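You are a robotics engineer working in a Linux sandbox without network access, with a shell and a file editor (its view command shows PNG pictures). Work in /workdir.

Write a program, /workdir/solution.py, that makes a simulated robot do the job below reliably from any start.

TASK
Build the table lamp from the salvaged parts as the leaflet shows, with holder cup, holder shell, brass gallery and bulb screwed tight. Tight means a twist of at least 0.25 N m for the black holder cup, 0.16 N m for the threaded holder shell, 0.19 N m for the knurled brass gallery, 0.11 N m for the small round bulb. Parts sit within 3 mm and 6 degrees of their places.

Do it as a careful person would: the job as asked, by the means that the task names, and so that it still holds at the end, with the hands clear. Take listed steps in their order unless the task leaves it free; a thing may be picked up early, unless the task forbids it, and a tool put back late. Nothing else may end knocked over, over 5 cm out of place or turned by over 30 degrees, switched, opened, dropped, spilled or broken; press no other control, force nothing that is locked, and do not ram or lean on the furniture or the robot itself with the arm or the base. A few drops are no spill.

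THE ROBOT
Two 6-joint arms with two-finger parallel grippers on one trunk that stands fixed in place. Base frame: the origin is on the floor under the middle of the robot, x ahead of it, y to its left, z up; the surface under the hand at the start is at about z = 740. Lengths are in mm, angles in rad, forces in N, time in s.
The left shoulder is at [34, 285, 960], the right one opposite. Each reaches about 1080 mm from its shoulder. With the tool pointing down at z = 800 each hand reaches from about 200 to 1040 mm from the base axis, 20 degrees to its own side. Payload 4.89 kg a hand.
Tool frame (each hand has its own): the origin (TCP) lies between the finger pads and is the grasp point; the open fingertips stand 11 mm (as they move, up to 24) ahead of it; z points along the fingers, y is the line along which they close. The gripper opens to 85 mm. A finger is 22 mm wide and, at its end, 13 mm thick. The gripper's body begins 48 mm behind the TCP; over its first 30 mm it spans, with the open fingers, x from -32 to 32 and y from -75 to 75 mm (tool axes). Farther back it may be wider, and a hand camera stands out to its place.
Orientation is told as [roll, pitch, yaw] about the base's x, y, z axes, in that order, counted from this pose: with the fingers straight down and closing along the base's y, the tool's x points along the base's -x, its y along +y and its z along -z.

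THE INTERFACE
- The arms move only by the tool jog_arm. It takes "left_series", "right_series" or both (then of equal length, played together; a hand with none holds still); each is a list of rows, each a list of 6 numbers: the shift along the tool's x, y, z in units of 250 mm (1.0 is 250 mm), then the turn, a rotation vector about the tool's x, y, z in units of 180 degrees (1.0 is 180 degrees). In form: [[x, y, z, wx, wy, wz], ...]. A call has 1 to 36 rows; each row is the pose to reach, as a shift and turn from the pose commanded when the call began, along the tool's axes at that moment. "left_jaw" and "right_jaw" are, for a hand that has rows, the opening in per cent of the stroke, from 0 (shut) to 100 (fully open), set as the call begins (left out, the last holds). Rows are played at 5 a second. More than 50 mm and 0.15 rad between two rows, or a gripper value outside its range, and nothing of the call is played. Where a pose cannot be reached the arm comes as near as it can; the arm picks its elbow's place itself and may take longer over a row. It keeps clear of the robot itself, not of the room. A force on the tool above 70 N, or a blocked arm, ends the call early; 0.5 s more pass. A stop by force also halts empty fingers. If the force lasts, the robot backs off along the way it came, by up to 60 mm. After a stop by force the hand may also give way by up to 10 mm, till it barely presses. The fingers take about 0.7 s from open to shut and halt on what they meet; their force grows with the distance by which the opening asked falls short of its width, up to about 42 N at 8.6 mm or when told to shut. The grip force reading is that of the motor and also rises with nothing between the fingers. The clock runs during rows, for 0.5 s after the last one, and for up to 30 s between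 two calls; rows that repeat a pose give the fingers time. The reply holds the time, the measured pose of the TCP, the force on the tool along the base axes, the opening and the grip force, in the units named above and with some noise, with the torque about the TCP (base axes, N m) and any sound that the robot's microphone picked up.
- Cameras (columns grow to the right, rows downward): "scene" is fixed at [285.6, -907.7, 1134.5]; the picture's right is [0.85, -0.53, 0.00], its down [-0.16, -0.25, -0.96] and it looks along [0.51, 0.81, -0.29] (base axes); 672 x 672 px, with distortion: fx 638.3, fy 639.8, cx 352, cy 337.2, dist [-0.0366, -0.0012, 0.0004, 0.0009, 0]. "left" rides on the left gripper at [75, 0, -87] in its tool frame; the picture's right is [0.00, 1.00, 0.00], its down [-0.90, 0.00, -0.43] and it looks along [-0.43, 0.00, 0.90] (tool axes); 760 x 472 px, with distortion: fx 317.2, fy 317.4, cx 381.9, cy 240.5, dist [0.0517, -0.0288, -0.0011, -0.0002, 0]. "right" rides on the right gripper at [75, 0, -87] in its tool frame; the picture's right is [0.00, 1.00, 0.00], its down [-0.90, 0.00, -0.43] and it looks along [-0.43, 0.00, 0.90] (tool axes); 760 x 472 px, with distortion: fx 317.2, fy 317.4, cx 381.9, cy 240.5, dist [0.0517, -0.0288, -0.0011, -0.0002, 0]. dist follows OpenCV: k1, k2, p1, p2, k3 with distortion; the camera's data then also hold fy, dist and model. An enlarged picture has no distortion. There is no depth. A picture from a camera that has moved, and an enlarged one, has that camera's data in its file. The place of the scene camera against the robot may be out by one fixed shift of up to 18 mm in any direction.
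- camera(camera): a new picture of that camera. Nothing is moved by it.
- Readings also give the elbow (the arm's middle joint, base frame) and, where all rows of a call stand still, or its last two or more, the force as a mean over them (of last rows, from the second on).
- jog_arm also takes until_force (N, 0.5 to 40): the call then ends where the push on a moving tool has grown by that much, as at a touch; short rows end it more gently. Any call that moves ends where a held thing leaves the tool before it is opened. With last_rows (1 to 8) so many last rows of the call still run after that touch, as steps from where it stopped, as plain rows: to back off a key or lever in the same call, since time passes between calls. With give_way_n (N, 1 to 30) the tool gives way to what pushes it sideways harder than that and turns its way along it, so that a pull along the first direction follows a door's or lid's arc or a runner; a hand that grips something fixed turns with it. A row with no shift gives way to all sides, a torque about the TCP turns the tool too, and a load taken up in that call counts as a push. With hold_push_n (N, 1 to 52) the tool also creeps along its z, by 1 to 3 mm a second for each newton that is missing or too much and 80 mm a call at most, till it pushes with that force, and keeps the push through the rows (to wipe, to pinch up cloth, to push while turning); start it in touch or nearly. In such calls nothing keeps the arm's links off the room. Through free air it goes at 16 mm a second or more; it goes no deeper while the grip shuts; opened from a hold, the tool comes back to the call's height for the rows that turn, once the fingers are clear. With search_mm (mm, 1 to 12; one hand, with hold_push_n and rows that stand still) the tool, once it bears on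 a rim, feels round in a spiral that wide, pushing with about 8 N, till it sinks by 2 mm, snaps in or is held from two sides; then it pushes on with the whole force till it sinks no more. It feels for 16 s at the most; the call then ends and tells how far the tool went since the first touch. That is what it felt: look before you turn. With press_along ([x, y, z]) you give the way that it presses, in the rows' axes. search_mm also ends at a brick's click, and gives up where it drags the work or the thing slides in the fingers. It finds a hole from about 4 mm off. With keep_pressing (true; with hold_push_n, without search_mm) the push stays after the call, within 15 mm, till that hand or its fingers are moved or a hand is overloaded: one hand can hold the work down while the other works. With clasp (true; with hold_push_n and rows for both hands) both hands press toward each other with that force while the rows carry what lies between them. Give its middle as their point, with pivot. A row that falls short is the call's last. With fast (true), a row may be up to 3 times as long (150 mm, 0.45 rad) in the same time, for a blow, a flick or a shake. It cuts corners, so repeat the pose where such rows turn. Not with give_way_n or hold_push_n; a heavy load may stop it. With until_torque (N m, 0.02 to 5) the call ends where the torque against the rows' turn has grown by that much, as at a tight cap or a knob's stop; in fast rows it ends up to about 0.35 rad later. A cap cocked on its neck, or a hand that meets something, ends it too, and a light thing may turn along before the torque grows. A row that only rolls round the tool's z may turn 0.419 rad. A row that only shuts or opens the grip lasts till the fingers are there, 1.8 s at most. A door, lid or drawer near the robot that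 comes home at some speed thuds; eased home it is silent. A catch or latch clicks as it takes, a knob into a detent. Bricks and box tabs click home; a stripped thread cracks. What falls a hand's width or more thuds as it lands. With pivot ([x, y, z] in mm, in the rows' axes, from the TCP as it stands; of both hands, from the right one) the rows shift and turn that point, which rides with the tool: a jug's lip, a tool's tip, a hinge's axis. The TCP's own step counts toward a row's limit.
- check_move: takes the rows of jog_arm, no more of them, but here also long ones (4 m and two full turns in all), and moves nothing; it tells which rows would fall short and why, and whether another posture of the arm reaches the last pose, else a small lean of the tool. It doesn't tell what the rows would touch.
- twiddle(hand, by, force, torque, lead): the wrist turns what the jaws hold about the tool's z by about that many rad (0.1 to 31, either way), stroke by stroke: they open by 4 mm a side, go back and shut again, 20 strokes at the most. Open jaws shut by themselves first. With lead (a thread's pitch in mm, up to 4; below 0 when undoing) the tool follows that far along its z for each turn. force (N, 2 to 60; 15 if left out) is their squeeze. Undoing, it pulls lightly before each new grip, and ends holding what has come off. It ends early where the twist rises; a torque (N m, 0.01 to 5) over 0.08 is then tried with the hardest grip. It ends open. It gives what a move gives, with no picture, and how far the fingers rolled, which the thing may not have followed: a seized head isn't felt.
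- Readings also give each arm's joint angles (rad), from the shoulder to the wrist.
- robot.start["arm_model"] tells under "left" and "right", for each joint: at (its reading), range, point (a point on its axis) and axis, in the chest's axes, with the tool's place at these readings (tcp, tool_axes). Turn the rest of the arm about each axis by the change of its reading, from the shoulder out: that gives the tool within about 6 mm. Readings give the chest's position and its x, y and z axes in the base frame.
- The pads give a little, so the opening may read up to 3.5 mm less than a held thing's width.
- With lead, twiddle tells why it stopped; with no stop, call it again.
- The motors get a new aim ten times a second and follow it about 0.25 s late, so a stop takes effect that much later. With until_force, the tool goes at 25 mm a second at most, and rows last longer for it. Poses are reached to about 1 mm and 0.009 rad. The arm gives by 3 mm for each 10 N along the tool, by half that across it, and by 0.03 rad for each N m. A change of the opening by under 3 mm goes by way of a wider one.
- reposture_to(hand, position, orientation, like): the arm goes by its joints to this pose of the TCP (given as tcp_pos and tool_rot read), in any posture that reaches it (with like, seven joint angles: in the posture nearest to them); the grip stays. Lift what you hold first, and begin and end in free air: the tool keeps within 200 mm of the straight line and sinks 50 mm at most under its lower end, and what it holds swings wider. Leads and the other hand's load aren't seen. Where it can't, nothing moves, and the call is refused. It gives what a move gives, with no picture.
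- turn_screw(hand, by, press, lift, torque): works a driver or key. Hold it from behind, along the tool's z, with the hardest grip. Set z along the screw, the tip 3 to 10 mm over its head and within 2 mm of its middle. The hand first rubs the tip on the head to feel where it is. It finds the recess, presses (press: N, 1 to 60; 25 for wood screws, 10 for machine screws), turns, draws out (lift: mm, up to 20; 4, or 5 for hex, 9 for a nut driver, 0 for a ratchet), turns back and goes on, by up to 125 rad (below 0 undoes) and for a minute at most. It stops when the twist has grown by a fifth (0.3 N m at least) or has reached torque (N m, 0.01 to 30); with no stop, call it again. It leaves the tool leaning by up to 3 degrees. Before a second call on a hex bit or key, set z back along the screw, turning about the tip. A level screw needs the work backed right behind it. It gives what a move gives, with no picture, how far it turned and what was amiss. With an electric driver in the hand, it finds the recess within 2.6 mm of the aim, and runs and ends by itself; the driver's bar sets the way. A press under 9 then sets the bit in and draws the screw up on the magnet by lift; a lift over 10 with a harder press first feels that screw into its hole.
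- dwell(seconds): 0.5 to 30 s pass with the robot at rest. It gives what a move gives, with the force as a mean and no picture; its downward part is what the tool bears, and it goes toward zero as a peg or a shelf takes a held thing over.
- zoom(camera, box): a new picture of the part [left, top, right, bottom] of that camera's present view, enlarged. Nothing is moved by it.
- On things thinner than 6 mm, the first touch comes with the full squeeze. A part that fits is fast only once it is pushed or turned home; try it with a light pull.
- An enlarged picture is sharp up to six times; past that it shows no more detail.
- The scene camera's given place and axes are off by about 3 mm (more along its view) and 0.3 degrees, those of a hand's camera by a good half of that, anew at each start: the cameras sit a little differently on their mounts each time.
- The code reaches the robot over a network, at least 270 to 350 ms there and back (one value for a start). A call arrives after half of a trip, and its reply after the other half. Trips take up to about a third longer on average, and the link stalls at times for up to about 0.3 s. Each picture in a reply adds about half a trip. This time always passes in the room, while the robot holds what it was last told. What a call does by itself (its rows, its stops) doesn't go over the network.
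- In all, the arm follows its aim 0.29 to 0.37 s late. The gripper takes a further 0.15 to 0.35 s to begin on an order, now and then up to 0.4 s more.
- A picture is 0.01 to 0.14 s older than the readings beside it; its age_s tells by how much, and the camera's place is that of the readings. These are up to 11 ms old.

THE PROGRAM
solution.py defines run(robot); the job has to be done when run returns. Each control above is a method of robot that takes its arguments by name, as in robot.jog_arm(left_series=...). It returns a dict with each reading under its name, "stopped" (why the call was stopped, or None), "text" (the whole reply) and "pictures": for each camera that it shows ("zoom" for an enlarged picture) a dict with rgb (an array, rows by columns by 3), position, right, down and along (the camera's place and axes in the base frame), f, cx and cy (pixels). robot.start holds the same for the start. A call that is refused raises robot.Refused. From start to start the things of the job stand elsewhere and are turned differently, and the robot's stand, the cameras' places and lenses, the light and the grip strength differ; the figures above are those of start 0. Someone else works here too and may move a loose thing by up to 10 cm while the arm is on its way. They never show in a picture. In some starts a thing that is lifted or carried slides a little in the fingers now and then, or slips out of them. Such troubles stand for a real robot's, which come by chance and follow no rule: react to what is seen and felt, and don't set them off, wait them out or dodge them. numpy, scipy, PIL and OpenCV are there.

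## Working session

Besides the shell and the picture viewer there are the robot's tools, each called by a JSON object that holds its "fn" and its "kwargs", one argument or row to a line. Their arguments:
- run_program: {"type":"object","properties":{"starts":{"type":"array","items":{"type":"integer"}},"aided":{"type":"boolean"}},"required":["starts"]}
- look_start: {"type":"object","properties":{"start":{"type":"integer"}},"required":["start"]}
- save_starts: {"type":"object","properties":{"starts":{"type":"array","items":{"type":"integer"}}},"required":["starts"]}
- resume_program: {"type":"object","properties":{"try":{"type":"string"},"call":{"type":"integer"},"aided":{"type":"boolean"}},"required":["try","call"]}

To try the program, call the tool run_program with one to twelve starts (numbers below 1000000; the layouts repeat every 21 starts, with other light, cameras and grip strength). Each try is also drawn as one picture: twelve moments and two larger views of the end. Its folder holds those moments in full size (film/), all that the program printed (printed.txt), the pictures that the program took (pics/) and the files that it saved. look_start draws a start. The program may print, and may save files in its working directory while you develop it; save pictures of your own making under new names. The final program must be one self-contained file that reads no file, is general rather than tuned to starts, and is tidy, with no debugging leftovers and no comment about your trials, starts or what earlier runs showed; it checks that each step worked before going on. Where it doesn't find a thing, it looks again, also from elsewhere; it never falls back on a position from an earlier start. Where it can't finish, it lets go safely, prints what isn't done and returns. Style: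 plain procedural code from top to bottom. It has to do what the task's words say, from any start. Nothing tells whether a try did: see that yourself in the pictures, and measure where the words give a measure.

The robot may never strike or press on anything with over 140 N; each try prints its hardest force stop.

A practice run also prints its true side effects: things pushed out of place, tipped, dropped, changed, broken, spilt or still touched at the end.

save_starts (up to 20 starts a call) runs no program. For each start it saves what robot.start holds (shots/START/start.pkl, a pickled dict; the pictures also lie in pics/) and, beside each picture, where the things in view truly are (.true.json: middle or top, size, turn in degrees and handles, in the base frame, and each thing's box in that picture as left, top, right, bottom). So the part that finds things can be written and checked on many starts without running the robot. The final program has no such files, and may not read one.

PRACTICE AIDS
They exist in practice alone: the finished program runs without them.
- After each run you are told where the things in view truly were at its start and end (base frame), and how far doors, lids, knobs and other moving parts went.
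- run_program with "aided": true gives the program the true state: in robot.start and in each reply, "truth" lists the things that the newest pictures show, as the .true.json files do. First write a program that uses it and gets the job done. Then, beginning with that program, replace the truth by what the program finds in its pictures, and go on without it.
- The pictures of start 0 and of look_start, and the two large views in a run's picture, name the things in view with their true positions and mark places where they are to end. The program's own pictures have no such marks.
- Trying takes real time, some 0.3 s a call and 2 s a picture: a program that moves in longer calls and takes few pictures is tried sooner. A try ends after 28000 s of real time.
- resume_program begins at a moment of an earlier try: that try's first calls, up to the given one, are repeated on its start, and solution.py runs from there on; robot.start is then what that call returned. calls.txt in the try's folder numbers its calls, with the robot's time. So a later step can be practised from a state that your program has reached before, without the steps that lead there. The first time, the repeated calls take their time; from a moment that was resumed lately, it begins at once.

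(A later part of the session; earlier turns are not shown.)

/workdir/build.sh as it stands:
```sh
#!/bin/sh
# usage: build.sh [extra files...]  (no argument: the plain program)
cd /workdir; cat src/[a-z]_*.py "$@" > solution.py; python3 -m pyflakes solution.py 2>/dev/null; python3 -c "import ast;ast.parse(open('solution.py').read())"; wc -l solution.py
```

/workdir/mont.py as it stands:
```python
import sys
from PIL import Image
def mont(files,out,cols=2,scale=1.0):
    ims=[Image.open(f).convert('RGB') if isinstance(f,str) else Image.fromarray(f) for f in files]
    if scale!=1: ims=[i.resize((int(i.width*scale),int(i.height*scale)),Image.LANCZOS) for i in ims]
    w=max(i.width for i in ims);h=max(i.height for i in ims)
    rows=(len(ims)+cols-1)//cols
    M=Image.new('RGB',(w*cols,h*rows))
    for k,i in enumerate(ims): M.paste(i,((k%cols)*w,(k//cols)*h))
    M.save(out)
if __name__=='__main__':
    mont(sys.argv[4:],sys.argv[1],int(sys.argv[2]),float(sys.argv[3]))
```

View /workdir/pics/f628.png

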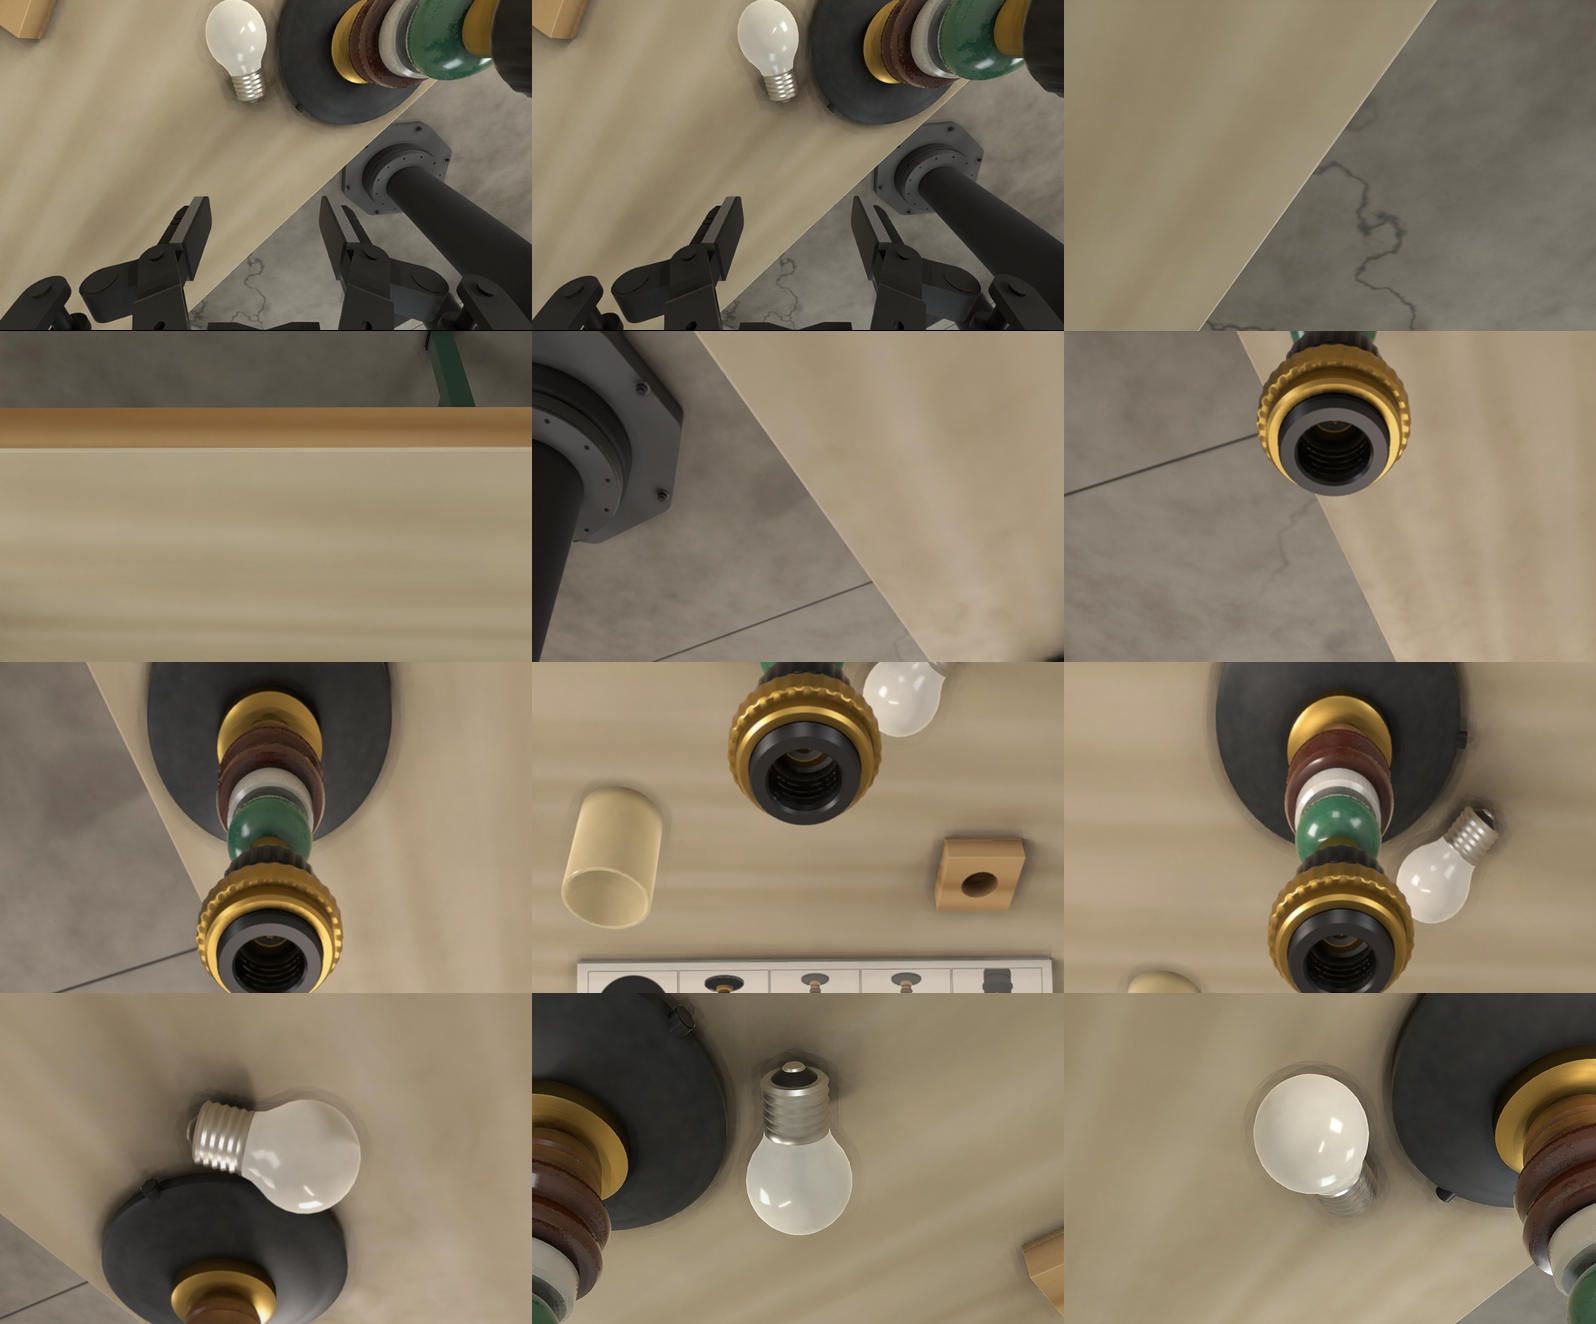

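View /workdir/pics/f63007.png

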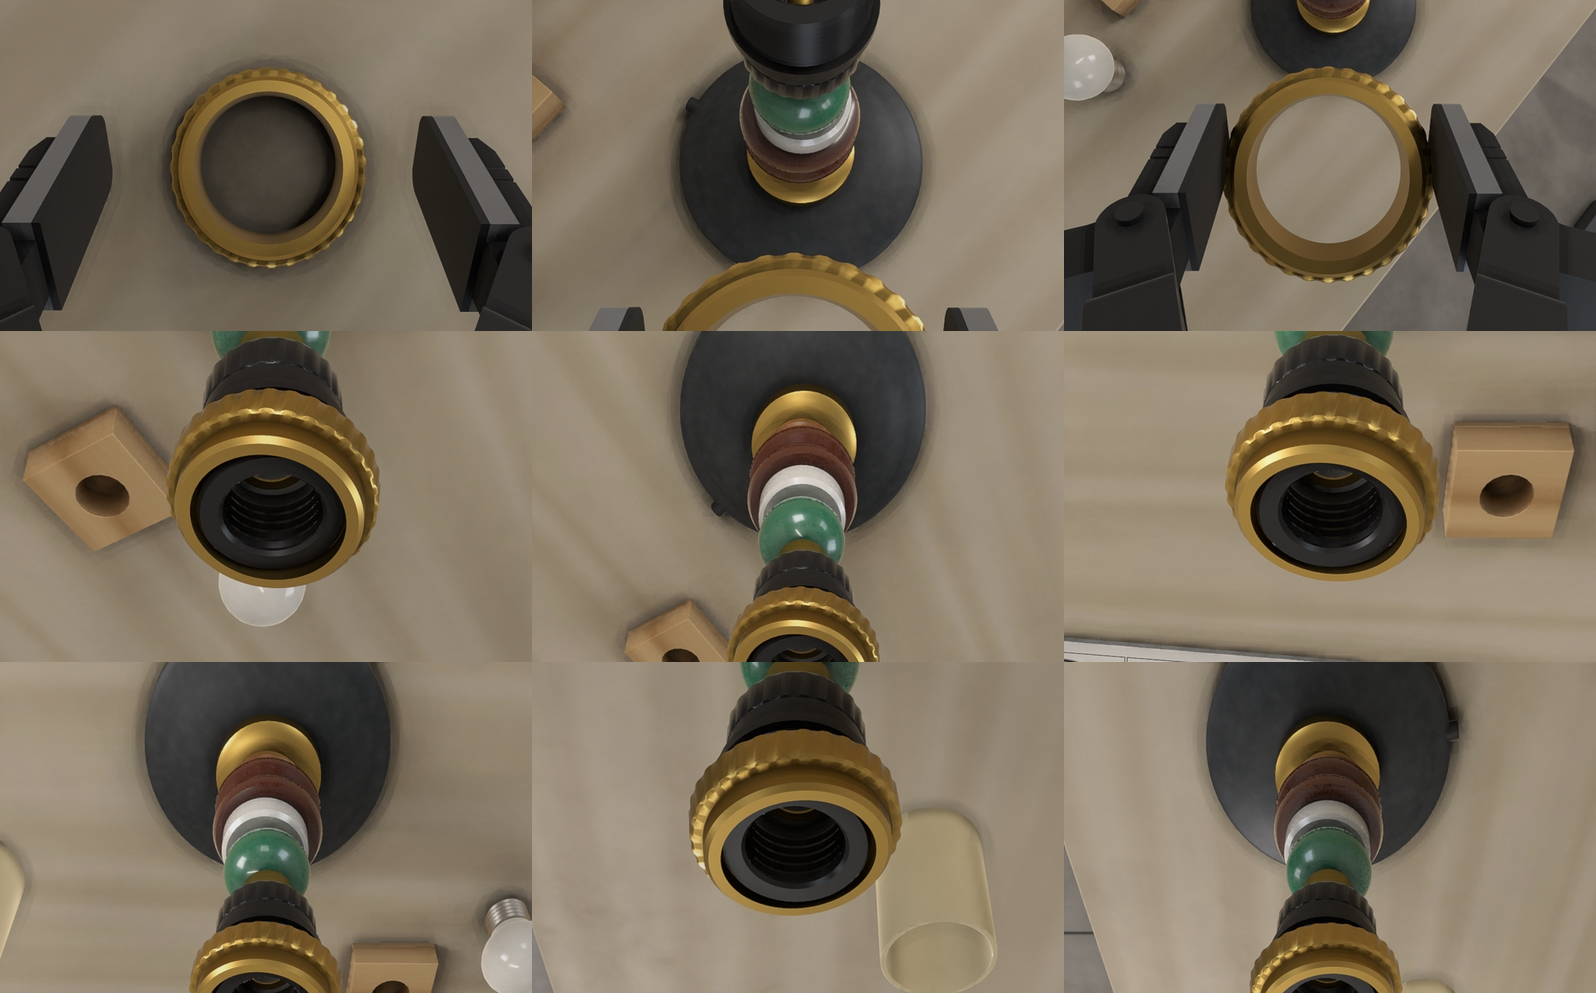

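```bash
cd /workdir && ./build.sh dev/instr.py
```

```text
1391 solution.py
```

{"fn": "run_program", "kwargs": {
  "starts": [625,628,63007],
  "aided": true
}}

```text
start 625: the program ran to its end; ended at 799 s after 353 calls; force stops 0; side effects: none; picture: runs/034_start625/film.png
truly, at the start (base frame, mm): cast iron lamp base middle [881.0, -97.0, 816.0], turned 33.0 degrees; brass foot cup middle [871.0, 288.0, 746.0], turned -91.0 degrees; turned oak barrel middle [795.0, -427.0, 752.0], turned -175.0 degrees; brown reel insulator middle [746.0, 68.0, 754.0], turned -58.0 degrees; white porcelain disc middle [791.0, -310.0, 747.0], turned -8.0 degrees; green glazed ball middle [808.0, 181.0, 754.0], turned 63.0 degrees; brass neck sleeve middle [931.0, 223.0, 747.0], turned 155.0 degrees; porcelain holder insert middle [1091.0, -368.0, 753.0], turned 161.0 degrees; cream glass shade middle [854.0, -537.0, 780.0], turned 43.0 degrees; black holder cup middle [738.0, -65.0, 754.0], turned -86.0 degrees; threaded holder shell middle [733.0, 253.0, 759.0], turned -66.0 degrees; knurled brass gallery middle [970.0, -256.0, 748.0], turned -90.0 degrees; small round bulb middle [982.0, 134.0, 776.0], turned 139.0 degrees
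truly, at the end (base frame, mm): cast iron lamp base middle [833.0, -102.0, 816.0], turned 39.0 degrees; brass foot cup middle [834.0, -104.0, 768.0], turned -90.0 degrees; turned oak barrel middle [834.0, -103.0, 786.0], turned -167.0 degrees; brown reel insulator middle [834.0, -104.0, 812.0], turned -58.0 degrees; white porcelain disc middle [833.0, -104.0, 833.0], turned -8.0 degrees; green glazed ball middle [834.0, -103.0, 854.0], turned 63.0 degrees; brass neck sleeve middle [834.0, -104.0, 875.0], turned 157.0 degrees; porcelain holder insert middle [1091.0, -368.0, 753.0], turned 161.0 degrees; cream glass shade middle [854.0, -537.0, 780.0], turned 43.0 degrees; black holder cup middle [738.0, -65.0, 754.0], turned -86.0 degrees; threaded holder shell middle [733.0, 253.0, 759.0], turned -66.0 degrees; knurled brass gallery middle [970.0, -256.0, 748.0], turned -90.0 degrees; small round bulb middle [982.0, 134.0, 776.0], turned 139.0 degrees
Stopped: can't find the sleeve
Not done: sleeve, holder cup, insert, shell, gallery, bulb, shade
MB 166 built 5 sim 799 real 822

start 628: the program ran to its end; ended at 1119 s after 548 calls; force stops 0; side effects: none; picture: runs/034_start628/film.png
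truly, at the start (base frame, mm): cast iron lamp base middle [696.0, -45.0, 816.0], turned 3.0 degrees; brass foot cup middle [674.0, -245.0, 746.0], turned -108.0 degrees; turned oak barrel middle [947.0, -57.0, 752.0], turned 127.0 degrees; brown reel insulator middle [870.0, -68.0, 754.0], turned -73.0 degrees; white porcelain disc middle [749.0, -462.0, 747.0], turned 10.0 degrees; green glazed ball middle [805.0, 71.0, 754.0], turned 157.0 degrees; brass neck sleeve middle [991.0, 140.0, 747.0], turned -83.0 degrees; porcelain holder insert middle [737.0, -173.0, 753.0], turned -50.0 degrees; cream glass shade middle [885.0, -174.0, 780.0], turned 80.0 degrees; black holder cup middle [864.0, -265.0, 754.0], turned -91.0 degrees; threaded holder shell middle [862.0, 228.0, 759.0], turned 102.0 degrees; knurled brass gallery middle [780.0, -335.0, 748.0], turned 109.0 degrees; small round bulb middle [701.0, 71.0, 776.0], turned 155.0 degrees
truly, at the end (base frame, mm): cast iron lamp base middle [696.0, -44.0, 816.0], turned 0.0 degrees; brass foot cup middle [697.0, -46.0, 768.0], turned -111.0 degrees; turned oak barrel middle [697.0, -46.0, 786.0], turned 134.0 degrees; brown reel insulator middle [697.0, -46.0, 812.0], turned -76.0 degrees; white porcelain disc middle [696.0, -46.0, 833.0], turned 7.0 degrees; green glazed ball middle [697.0, -45.0, 854.0], turned 154.0 degrees; brass neck sleeve middle [696.0, -45.0, 875.0], turned -86.0 degrees; cream glass shade middle [696.0, -46.0, 969.0], turned 80.0 degrees; black holder cup middle [696.0, -46.0, 896.0], turned -141.0 degrees; threaded holder shell middle [696.0, -46.0, 923.0], turned 78.0 degrees; knurled brass gallery middle [696.0, -46.0, 927.0], turned -90.0 degrees; small round bulb middle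 [696.0, -46.0, 957.0], turned 150.0 degrees
The holder cup is screwed home; the twist reads 0.33 N m.
The shell is screwed home; the twist reads 0.25 N m.
The gallery is screwed home; the twist reads 0.32 N m.
The bulb is screwed home; the twist reads 0.16 N m.
The lamp is built.
MB 169 built 12 sim 1119 real 1298

start 63007: the program ran to its end; ended at 1265 s after 585 calls; force stops 0; side effects: none; picture: runs/034_start63007/film.png
truly, at the start (base frame, mm): cast iron lamp base middle [856.0, 96.0, 816.0], turned -77.0 degrees; brass foot cup middle [749.0, 244.0, 746.0], turned -141.0 degrees; turned oak barrel middle [704.0, -227.0, 752.0], turned -141.0 degrees; brown reel insulator middle [892.0, 435.0, 754.0], turned -87.0 degrees; white porcelain disc middle [1024.0, 24.0, 747.0], turned -51.0 degrees; green glazed ball middle [1025.0, -69.0, 754.0], turned -136.0 degrees; brass neck sleeve middle [729.0, -43.0, 747.0], turned 51.0 degrees; porcelain holder insert middle [861.0, -229.0, 753.0], turned 80.0 degrees; cream glass shade middle [928.0, -85.0, 780.0], turned -22.0 degrees; black holder cup middle [793.0, -308.0, 754.0], turned -20.0 degrees; threaded holder shell middle [735.0, 363.0, 759.0], turned 22.0 degrees; knurled brass gallery middle [790.0, -177.0, 748.0], turned -4.0 degrees; small round bulb middle [927.0, 258.0, 776.0], turned -118.0 degrees
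truly, at the end (base frame, mm): cast iron lamp base middle [834.0, 104.0, 816.0], turned -78.0 degrees; brass foot cup middle [832.0, 105.0, 768.0], turned -152.0 degrees; turned oak barrel middle [832.0, 104.0, 786.0], turned -141.0 degrees; brown reel insulator middle [832.0, 104.0, 812.0], turned -98.0 degrees; white porcelain disc middle [832.0, 104.0, 833.0], turned -51.0 degrees; green glazed ball middle [832.0, 104.0, 854.0], turned -136.0 degrees; brass neck sleeve middle [832.0, 104.0, 875.0], turned 51.0 degrees; cream glass shade middle [832.0, 104.0, 969.0], turned -52.0 degrees; black holder cup middle [832.0, 104.0, 896.0], turned -108.0 degrees; threaded holder shell middle [832.0, 104.0, 923.0], turned 19.0 degrees; knurled brass gallery middle [832.0, 104.0, 927.0], turned 162.0 degrees; small round bulb middle [832.0, 104.0, 957.0], turned -121.0 degrees
The holder cup is screwed home; the twist reads 0.31 N m.
The shell is screwed home; the twist reads 0.25 N m.
The gallery is screwed home; the twist reads 0.22 N m.
The bulb is screwed home; the twist reads 0.20 N m.
The lamp is built.
MB 165 built 12 sim 1265 real 1410
```

```bash
cd /workdir && grep -n "seen_on_lamp (sleeve" -A45 runs/034_start625/log.txt | grep -v "  #" | cut -c1-220 | head -40; echo; for r in runs/034_* runs/031_*; do echo $r; awk '/> seen_on_lamp/{on=1} on&&/fit /&&!/fit base/{print} /< seen_on_lamp/{on=0}' $r/log.txt | sed 's/.*fit //; s/\[[^]]*\] moved/moved/' | cut -c1-90 | tr '\n' ';' | sed 's/  */ /g'; echo; done
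```

```text
441: 492.3  > seen_on_lamp (sleeve)  
447- 503.8       fit sleeve [834.3 -99.7 861.3] moved [-0.3 -0.1 -6.7] share 0.78 ERR [ 0.3  4.3 -6.7]
449- 503.8   > still_there (base, {..})  
450- 503.8        fit base [ 833.8 -104.8  740. ] moved [-0.7 -5.2  0. ] share 0.78 ERR [-0.5 -1.3  0. ]
451- 503.8   < still_there True
457- 517.8       fit sleeve [834.5 -99.8 867. ] moved [ 0.  -0.2 -1. ] share 0.20 ERR [ 0.5  4.2 -1. ]
459- 517.8   > still_there (base, {..})  
460- 517.8        fit base [ 833.1 -102.2  740. ] moved [-0.7  2.6  0. ] share 0.68 ERR [-1.2  1.3  0. ]
461- 517.8   < still_there True
465- 523.8       fit sleeve [834.5 -99.6 872.5] moved [ 0.  -0.   4.5] share 0.82 ERR [0.5 4.4 4.5]
467- 523.8   > still_there (base, {..})  
468- 523.8        fit base [ 834.6 -100.3  740. ] moved [1.5 1.9 0. ] share 0.46 ERR [0.3 3.2 0. ]
469- 523.8   < still_there True
470- 523.8  < seen_on_lamp False
471- 523.8  > fetch (sleeve)  
472- 523.8   > survey ((base, sleeve, holder cup, insert, shell, gallery, bulb, shade), 0)  

runs/034_start625
foot cup moved [ 0. -0. -2.2] share 0.91 ERR [-0.7 0. -2.2];barrel moved [ 0. -0. 0.5] share 0.77 ERR [ 0.2 -2.2 0.5];reel moved [ 0.1 -0. -0.8] share 0.82 ERR [ 0.1 -0.2 -0.8];disc moved [-0.2 -0.1 -0.3] share 0.94 ERR [ 0.6 -0.4 -0.3];ball moved [ 0.2 0. -1.8] share 0.91 ERR [ 0.1 -0.5 -1.8];sleeve moved [-0.3 -0.1 -6.7] share 0.78 ERR [ 0.3 4.3 -6.7];sleeve moved [ 0. -0.2 -1. ] share 0.20 ERR [ 0.5 4.2 -1. ];sleeve moved [ 0. -0. 4.5] share 0.82 ERR [0.5 4.4 4.5];
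runs/034_start628
foot cup moved [0.1 0. 0.1] share 0.84 ERR [0.6 0.2 0.1];barrel moved [ 0. 0. -0.8] share 0.74 ERR [ 0.5 -0.2 -0.8];reel moved [0. 0. 0.3] share 0.93 ERR [ 0.1 -0.7 0.3];disc moved [-0. -0.1 -0.5] share 0.94 ERR [ 0.3 -0.5 -0.5];ball moved [ 0. -0.1 0.9] share 0.90 ERR [-0.2 0.1 0.9];sleeve moved [-0.3 0.2 1.3] share 0.74 ERR [0.7 0.4 1.3];holder cup moved [-0. 0.2 -0.5] share 0.94 ERR [ 0.2 -0.8 -0.5];insert moved [-0.1 -0.1 -1.1] share 0.53 ERR [ 0.6 -0.5 -1.1];shell moved [-0. 0.1 -0.2] share 0.66 ERR [-0.1 -0.2 -0.2];gallery moved [-0.1 -0.1 -1. ] share 0.99 ERR [ 0.9 -0.5 -1. ];bulb moved [ 0. -0. -2.] share 0.54 ERR [ 0.9 -0.7 -1. ];shade moved [-0. -0.1 -0.9] share 0.95 ERR [ 1.3 -0.3 -0.9];
runs/034_start63007
foot cup moved [ 0.3 -0.1 -1. ] share 0.81 ERR [ 0.5 -0.4 -1. ];barrel moved [ 0. 0. -0.2] share 0.79 ERR [ 0.8 -0.1 -0.2];reel moved [ 0.1 -0.1 1.7] share 0.79 ERR [0.4 1. 1.7];disc moved [-0.3 0.2 0.7] share 0.92 ERR [0.8 0.6 0.7];ball moved [ 0.4 -0.1 -0.4] share 0.79 ERR [-0.3 -1. -0.4];sleeve moved [ 0.3 -0.1 -0.3] share 0.82 ERR [ 0.4 -1. -0.3];holder cup moved [ 0.2 -0. -0.2] share 0.96 ERR [ 0.8 -0.8 -0.2];insert moved [ 0. -0. 0.1] share 0.51 ERR [ 0.8 -0.8 0.1];shell moved [ 0.1 0. -0.1] share 0.65 ERR [ 1.7 -0.9 -0.1];gallery moved [-0.3 0.2 0.2] share 0.94 ERR [ 1.8 -0.3 0.2];bulb moved [-0.4 0.1 -2. ] share 0.82 ERR [ 1.1 -0.4 -1. ];shade moved [0.3 0. 0.5] share 0.71 ERR [ 0.3 -0.6 0.5];
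runs/031_start504
foot cup moved [ 0.2 0.1 -1.9] share 0.85 ERR [-0.7 1.1 -1.9];barrel moved [ 0.2 0.1 -2.9] share 0.45 ERR [-0.6 0.3 -2.9];reel moved [-0. -0. -1.5] share 0.84 ERR [ 0.6 1.3 -1.5];disc moved [-0. -0. 0.4] share 0.93 ERR [0.5 0.4 0.4];ball moved [ 0.3 0.1 -0.5] share 0.91 ERR [ 0.8 0.6 -0.5];sleeve moved [-0.2 -0. -0.7] share 0.86 ERR [ 1.4 0.9 -0.7];holder cup moved [ 0.1 -0. -0.1] share 0.96 ERR [ 0.6 -0.1 -0.1];insert moved [-0. -0. -0.7] share 0.52 ERR [ 0.5 1. -0.7];shell moved [ 0.2 0. -1.1] share 0.51 ERR [-0.5 0.8 -1.1];gallery moved [ 0. -0. -0.8] share 0.99 ERR [-0.4 1.1 -0.8];bulb moved [-0. -0. -1.8] share 0.86 ERR [ 0.6 0.6 -0.8];shade moved [ 0.2 -0.1 -1.1] share 0.92 ERR [ 0.3 0.1 -1.1];
runs/031_start507
foot cup moved [-0.1 -0.1 -0.7] share 0.92 ERR [ 0.8 -0.5 -0.7];barrel moved [-0.1 -0.1 -2.9] share 0.72 ERR [ 0.5 -0.1 -2.9];reel moved [ 0.3 0.1 -0.6] share 0.70 ERR [ 0.2 -0.8 -0.6];disc moved [ 0.1 0. -0. ] share 0.92 ERR [ 0.2 -0.3 -0. ];ball moved [-0.1 -0.1 -0.3] share 0.90 ERR [ 1.1 -0.4 -0.3];sleeve moved [-0.1 -0. -1.1] share 0.85 ERR [ 0.1 -0.3 -1.1];holder cup moved [ 0. -0. -0.8] share 0.96 ERR [ 0.2 -0.2 -0.8];insert moved [ 0.1 0.1 -1.1] share 0.53 ERR [ 0.6 -0.2 -1.1];shell moved [-0.1 -0.1 -0.5] share 0.65 ERR [ 0.6 -0.5 -0.5];gallery moved [ 0. -0. 4.4] share 0.03 ERR [-70.3 183.5 189.4];gallery moved [0. 0. 0.] share 0.00 ERR [-70.3 183.5 185. ];gallery moved [0. 0. 0.] share 0.00 ERR [-70.3 183.5 185. ];gallery moved [ 0.2 0.1 -0.5] share 0.97 ERR [ 0.3 -0.6 -0.5];bulb moved [-0.2 -0. 0.9] share 0.87 ERR [0.2 2.3 1.9];shade moved [ 0.1 -0.1 -1.4] share 0.89 ERR [ 0.6 0.3 -1.4];
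runs/031_start511
foot cup moved [-0.3 0.1 0. ] share 0.87 ERR [ 0. -0.4 0. ];barrel moved [-0.3 0.1 0.3] share 0.74 ERR [0.8 0.2 0.3];reel moved [ 0. -0.1 1.5] share 0.79 ERR [-0.1 0.5 1.5];disc moved [-0.1 0.1 0.6] share 0.93 ERR [ 0.6 -1.3 0.6];ball moved [ 0. -0. -0.1] share 0.92 ERR [-0.7 -0.8 -0.1];sleeve moved [-0.1 -0. 0.2] share 0.85 ERR [ 0.1 -0.3 0.2];holder cup moved [-0. 0. 0.2] share 0.98 ERR [ 0.2 -0.7 0.2];insert moved [ 0.1 -0. 0.2] share 0.51 ERR [-0.6 -0.9 0.2];shell moved [-0.1 0. -0.3] share 0.65 ERR [ 0.4 -1.3 -0.3];gallery moved [0.1 0. 0.6] share 0.97 ERR [ 0.9 -1.4 0.6];bulb moved [-0.2 0. -2.3] share 0.87 ERR [ 0.7 0.6 -1.3];shade moved [-0. 0. -7.] share 0.04 ERR [-65.2 183.4 182. ];shade moved [-0. 0. -3.] share 0.04 ERR [-65.2 183.3 186. ];shade moved [-0. 0. -3.8] share 0.02 ERR [-65.2 183.3 185.2];shade moved [ 0.2 -0.1 -0.3] share 0.99 ERR [-0.5 -0.5 -0.3];
runs/031_start512
foot cup moved [-0.2 0.2 -0. ] share 0.93 ERR [-0.3 -0.3 -0. ];barrel moved [-0.2 -0.1 -1.1] share 0.39 ERR [ 1.5 -0.7 -1.1];barrel moved [-0. -0.1 -5.3] share 0.65 ERR [ 1.7 -0.7 -5.3];barrel moved [-0.1 -0.1 -1.7] share 0.40 ERR [ 1.5 -0.7 -1.7];barrel moved [-0.1 -0.1 -2.7] share 0.68 ERR [-0.1 -0.4 -2.7];reel moved [-0. 0. 1.1] share 0.95 ERR [-0.3 -1.3 1.1];disc moved [ 0. 0.2 -0.2] share 0.93 ERR [-1.2 -1. -0.2];ball moved [-0. 0. -1.2] share 0.92 ERR [-0.2 -0.8 -1.2];sleeve moved [-0.3 -0.2 -0.9] share 0.83 ERR [-0.3 -0.1 -0.9];holder cup moved [ 0.1 -0. -0.7] share 0.96 ERR [-0.5 -1. -0.7];insert moved [ 0. 0.2 -0.1] share 0.55 ERR [ 0.7 -0. -0.1];shell moved [-0. 0.1 -0.3] share 0.65 ERR [-0.3 -0.1 -0.3];gallery moved [ 0. -0. -0.5] share 0.99 ERR [-0.7 -1.1 -0.5];bulb moved [-0.1 -0.1 -1.7] share 0.86 ERR [-0.4 -0.8 -0.7];shade moved [ 0.1 -0.1 -0.9] share 0.95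 ERR [-0.7 -0.2 -0.9];
runs/031_start517
foot cup moved [ 0.1 -0. -0.8] share 0.83 ERR [-0.4 0.7 -0.8];barrel moved [-0.2 0.1 -1.5] share 0.75 ERR [ 0.9 0.8 -1.5];reel moved [-0. -0.1 -1. ] share 0.93 ERR [-0.4 0.4 -1. ];disc moved [ 0. 0.4 -1. ] share 0.92 ERR [-0.3 0.4 -1. ];ball moved [ 0. -0.2 0.3] share 0.89 ERR [-0.4 -1.1 0.3];sleeve moved [0. 0.1 1.2] share 0.85 ERR [-0.7 -0.9 1.2];holder cup moved [-0. -0. -1.] share 0.95 ERR [-0.3 0.1 -1. ];insert moved [-0. -0. -0.9] share 0.53 ERR [-0.1 0.2 -0.9];shell moved [-0. -0.1 -0.4] share 0.66 ERR [ 0.7 -0.8 -0.4];gallery moved [-0.1 -0. -1.1] share 0.99 ERR [ 0. 0.2 -1.1];bulb moved [-0. -0.1 -1.3] share 0.66 ERR [ 0.6 -0.4 -0.3];shade moved [-0.3 -0.1 -0. ] share 0.93 ERR [ 0.5 -0.3 -0. ];
runs/031_start519
foot cup moved [-0. 0. -0.1] share 0.87 ERR [-0.6 0.5 -0.1];barrel moved [-0.1 -0.1 -2.2] share 0.72 ERR [ 1.2 1.3 -2.2];reel moved [-0. 0.2 -0.1] share 0.91 ERR [-0.9 -0.8 -0.1];disc moved [0.1 0.1 0.2] share 0.93 ERR [0.9 0.3 0.2];ball moved [-0. -0.3 -0.2] share 0.84 ERR [ 0.4 -0.2 -0.2];sleeve moved [ 0.1 -0. -0. ] share 0.86 ERR [ 0.5 0.3 -0. ];holder cup moved [ 0.1 0. -0.4] share 0.94 ERR [ 1.2 1.5 -0.4];insert moved [ 0.1 0.1 -1. ] share 0.49 ERR [ 0.6 1.6 -1. ];shell moved [-0. -0.1 0.1] share 0.66 ERR [-0.5 0.1 0.1];gallery moved [-0.1 -0. -1.1] share 0.99 ERR [ 0.6 1.8 -1.1];bulb moved [ 0.3 0.1 -0.8] share 0.67 ERR [ 0.2 -0.1 0.2];shade moved [ 0.3 0.1 -0.4] share 0.87 ERR [ 0.6 0.6 -0.4];
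```

```bash
cd /workdir && ls runs/033_start628/film; ls runs/033_start628/pics | grep png | head -70 | tr '\n' ' '; cat runs/033_start628/pics/053_zoom.json 2>/dev/null | head -30
```

```text
00_0s.png
01_40s.png
02_104s.png
03_136s.png
04_202s.png
05_285s.png
06_398s.png
07_549s.png
08_759s.png
09_891s.png
10_1048s.png
11_1224s.png
000_left.png 000_right.png 000_scene.png 007_left.png 011_left.png 015_left.png 019_left.png 023_left.png 031_right.png 035_right.png 039_right.png 043_right.png 047_right.png 051_right.png 054_zoom.png 066_zoom.png 067_zoom.png 085_zoom.png 089_right.png 091_zoom.png 104_zoom.png 105_zoom.png 123_zoom.png 129_left.png 131_zoom.png 140_zoom.png 141_zoom.png 157_zoom.png 163_right.png 165_zoom.png 173_zoom.png 174_zoom.png 188_zoom.png 194_left.png 196_zoom.png 209_zoom.png 210_zoom.png 220_zoom.png 224_left.png 227_zoom.png 237_zoom.png 238_zoom.png 253_zoom.png 259_right.png 261_zoom.png 271_zoom.png 272_zoom.png 286_zoom.png 290_zoom.png 298_zoom.png 304_zoom.png 311_zoom.png 321_zoom.png 330_zoom.png 341_right.png 343_zoom.png 353_zoom.png 354_zoom.png 368_zoom.png 373_left.png 375_zoom.png 386_zoom.png 387_zoom.png 400_zoom.png 406_zoom.png 417_zoom.png 424_zoom.png 431_zoom.png 438_zoom.png 451_right.png 
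```

```bash
cd /workdir && grep -n "fit base" runs/034_start625/log.txt | cut -c1-140; sed -n 405,441p runs/034_start625/log.txt | cut -c1-200; echo; for r in runs/034_* runs/031_*; do grep "fit base" $r/log.txt | python3 -c "
import sys,re,numpy as np
E=[];S=[]
for l in sys.stdin:
    m=re.search(r'share (\S+) ERR \[(.*)\]',l)
    if m: S.append(float(m[1])); E.append(np.hypot(*map(float,m[2].split()[:2])))
print('$r',len(E),np.round(np.percentile(E,[50,90,100]),1),np.round(np.percentile(S,[0,10,50]),2))"; done
```

```text
52: 102.9         fit base [881.6 -99.1 740. ] moved [ 0.4 -0.2  0. ] share 0.73 ERR [-0.5 -0.4  0. ]
57: 105.3         fit base [881.9 -98.9 740. ] moved [0.3 0.2 0. ] share 0.75 ERR [-0.2 -0.2  0. ]
107: 170.0         fit base [ 833.2 -104.9  740. ] moved [-0.8 -0.8  0. ] share 0.54 ERR [-1.  -0.4  0. ]
175: 248.1         fit base [ 834.1 -105.2  740. ] moved [ 0.9 -0.2  0. ] share 0.69 ERR [-0.1 -0.6  0. ]
236: 319.9         fit base [ 834.1 -104.2  740. ] moved [-0.1  1.   0. ] share 0.62 ERR [-0.2 -0.7  0. ]
301: 374.6         fit base [ 833.8 -104.3  740. ] moved [-0.3 -0.1  0. ] share 0.87 ERR [-0.5 -0.8  0. ]
354: 417.7         fit base [ 833.9 -103.5  740. ] moved [0.1 0.8 0. ] share 0.75 ERR [-0.4  0.   0. ]
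418: 475.7         fit base [834.5 -99.6 740. ] moved [0.7 3.9 0. ] share 0.45 ERR [0.3 3.9 0. ]
450: 503.8        fit base [ 833.8 -104.8  740. ] moved [-0.7 -5.2  0. ] share 0.78 ERR [-0.5 -1.3  0. ]
460: 517.8        fit base [ 833.1 -102.2  740. ] moved [-0.7  2.6  0. ] share 0.68 ERR [-1.2  1.3  0. ]
468: 523.8        fit base [ 834.6 -100.3  740. ] moved [1.5 1.9 0. ] share 0.46 ERR [0.3 3.2 0. ]
 467.6         #209 l 1  [931.  227.6 768.1  90.3  35. ] F [1.2 0.8 0. ] Tz 0.04 gap 40.8  
 469.2         #210 l 1 left_jaw=0.0 [931.1 227.7 768.3  90.3  35. ] F [ 0.3 -0.6 -0.7] Tz -0.01 gap 22.2  
 469.2    < close_on True
 469.2   < pick_up True
 469.2   > put_on ()  {hand left, name sleeve, tilt 35.00, offset [-12.7  -0.   25.6]}
 471.2        #211 l 5  [932.1 228.9 866.1  90.3  35. ] F [-0.4  0.9 -0.6] Tz 0.01 gap 22.2  
 471.2          T sleeve [932. 224. 838.] tilt 0 yaw 155.0  inhand [-8.1  0.1 20.1]
 474.1        #212 l 9  [830.4   8.6 957.5  90.   34.9] F [0.3 0.  0.3] Tz -0.01 gap 22.2  
 474.1          T sleeve [830.   3. 929.] tilt 0 yaw 154.0  inhand [-7.7  0.5 20.8]
 475.7        #213 l 1 until_force=8 [834.5  12.4 942.7  90.   34.9] F [-0.2  0.5  0.7] Tz 0.0 gap 22.2  
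 475.7          T sleeve [834.   7. 915.] tilt 0 yaw 154.0  inhand [-7.4  0.6 20.1]
 475.7        #214 zoom left pic 39
 475.7    > still_there (base, {..})  
 475.7         fit base [834.5 -99.6 740. ] moved [0.7 3.9 0. ] share 0.45 ERR [0.3 3.9 0. ]
 475.7    < still_there True
 475.7    > measure_load ()  
 475.7         #215 zoom left pic 40
 475.7         fit sleeve [834.4   8.3 915.3] moved [-0.2  0.1  0.9] share 1.00 ERR [0.4 1.3 1.3]
 475.7         fit sleeve [834.4   8.3 914.9] moved [-0.2  0.1  6.6] share 1.00 ERR [0.4 1.3 0.9]
 478.4        #216 l 3  [835.7 -95.3 934.2  89.8  34.9] F [ 0.2 -0.7  0.5] Tz -0.03 gap 22.2  
 478.4          T sleeve [ 836. -100.  906.] tilt 0 yaw 154.0  inhand [-8.3 -0.3 20.1]
 479.6        #217 l 1  [834.3 -94.7 924.5  89.9  35.2] F [ 0.3 -0.1 -0.4] Tz -0.02 gap 22.2  
 479.6          T sleeve [ 834. -100.  896.] tilt 0 yaw 154.0  inhand [-8.1  0.3 20.6]
 480.8        #218 l 1  [835.1 -95.3 924.8  89.8  34.9] F [ 0.1  0.2 -0.8] Tz 0.0 gap 22.2  
 480.8          T sleeve [ 835. -101.  897.] tilt 0 yaw 154.0  inhand [-7.2  0.  20.3]
 482.0        #219 l 1  [835.  -95.3 924.3  90.3  34.9] F [-0.1 -0.2  0.6] Tz 0.0 gap 22.2  
 482.0    > lower_onto_lamp ()  {hand left, name sleeve, tilt 35.00, offset [-12.3   0.2  24.9]}
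 483.8         #220 l 4 until_force=4 [833.9 -97.2 917.1  90.3  35.2] F [-0.2 -3.9 -1.7] Tz -0.02 gap 22.2 ose now lies on the row's line, as far along as the tool got 
 483.8           T sleeve [ 834. -103.  889.] tilt 0 yaw 155.0  inhand [-7.4 -0.1 20.6]
 487.9         #221 l 5 hold_push_n=8 search_mm=4 [834.3 -98.4 895.8  90.2  35.5] F [-0.1  0.1  0.1] Tz 0.0 gap 21.5 d from two sides; the commanded pose is now the measured one [0.6, -2.0, -21.8]
 487.9           T sleeve [ 834. -104.  868.] tilt 0 yaw 158.0  inhand [-7.5  0.4 20.2]
 487.9    < lower_onto_lamp True
 487.9    > let_go (left, sleeve, 892.00)  
 489.4         #222 l 1 left_jaw=40.0 [834.3 -98.4 895.8  90.2  35.5] F [ 0.2 -0.3  0.4] Tz 0.0 gap 33.8  
 491.2         #223 l 4  [833.3 -71.6 932.3  90.2  35.5] F [-0.4  0.  -0.3] Tz 0.0 gap 33.8  
 492.3         #224 l 1  [834.8 -71.8 931.7  90.3  35.4] F [-0.5  0.8  0.4] Tz -0.02 gap 33.8  
 492.3  > seen_on_lamp (sleeve)  

runs/034_start625 11 [0.9 3.2 3.9] [0.45 0.46 0.69]
runs/034_start628 31 [0.7 1.1 1.3] [0.58 0.59 0.66]
runs/034_start63007 33 [1.  1.6 2.1] [0.46 0.59 0.67]
runs/031_start504 31 [0.9 1.4 1.6] [0.4  0.54 0.6 ]
runs/031_start507 34 [0.7 1.1 2.4] [0.42 0.55 0.61]
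runs/031_start511 36 [0.8 1.3 2. ] [0.43 0.58 0.67]
runs/031_start512 34 [1.  1.7 2.9] [0.51 0.57 0.63]
runs/031_start517 31 [0.6 1.  1.1] [0.52 0.57 0.65]
runs/031_start519 32 [ 1.   1.7 85.8] [0.04 0.61 0.68]
```

```bash
cd /workdir && F=runs/033_start628/film; python3 mont.py pics/f628b.png 4 0.7 $F/*.png
```

```text
(no output)
```

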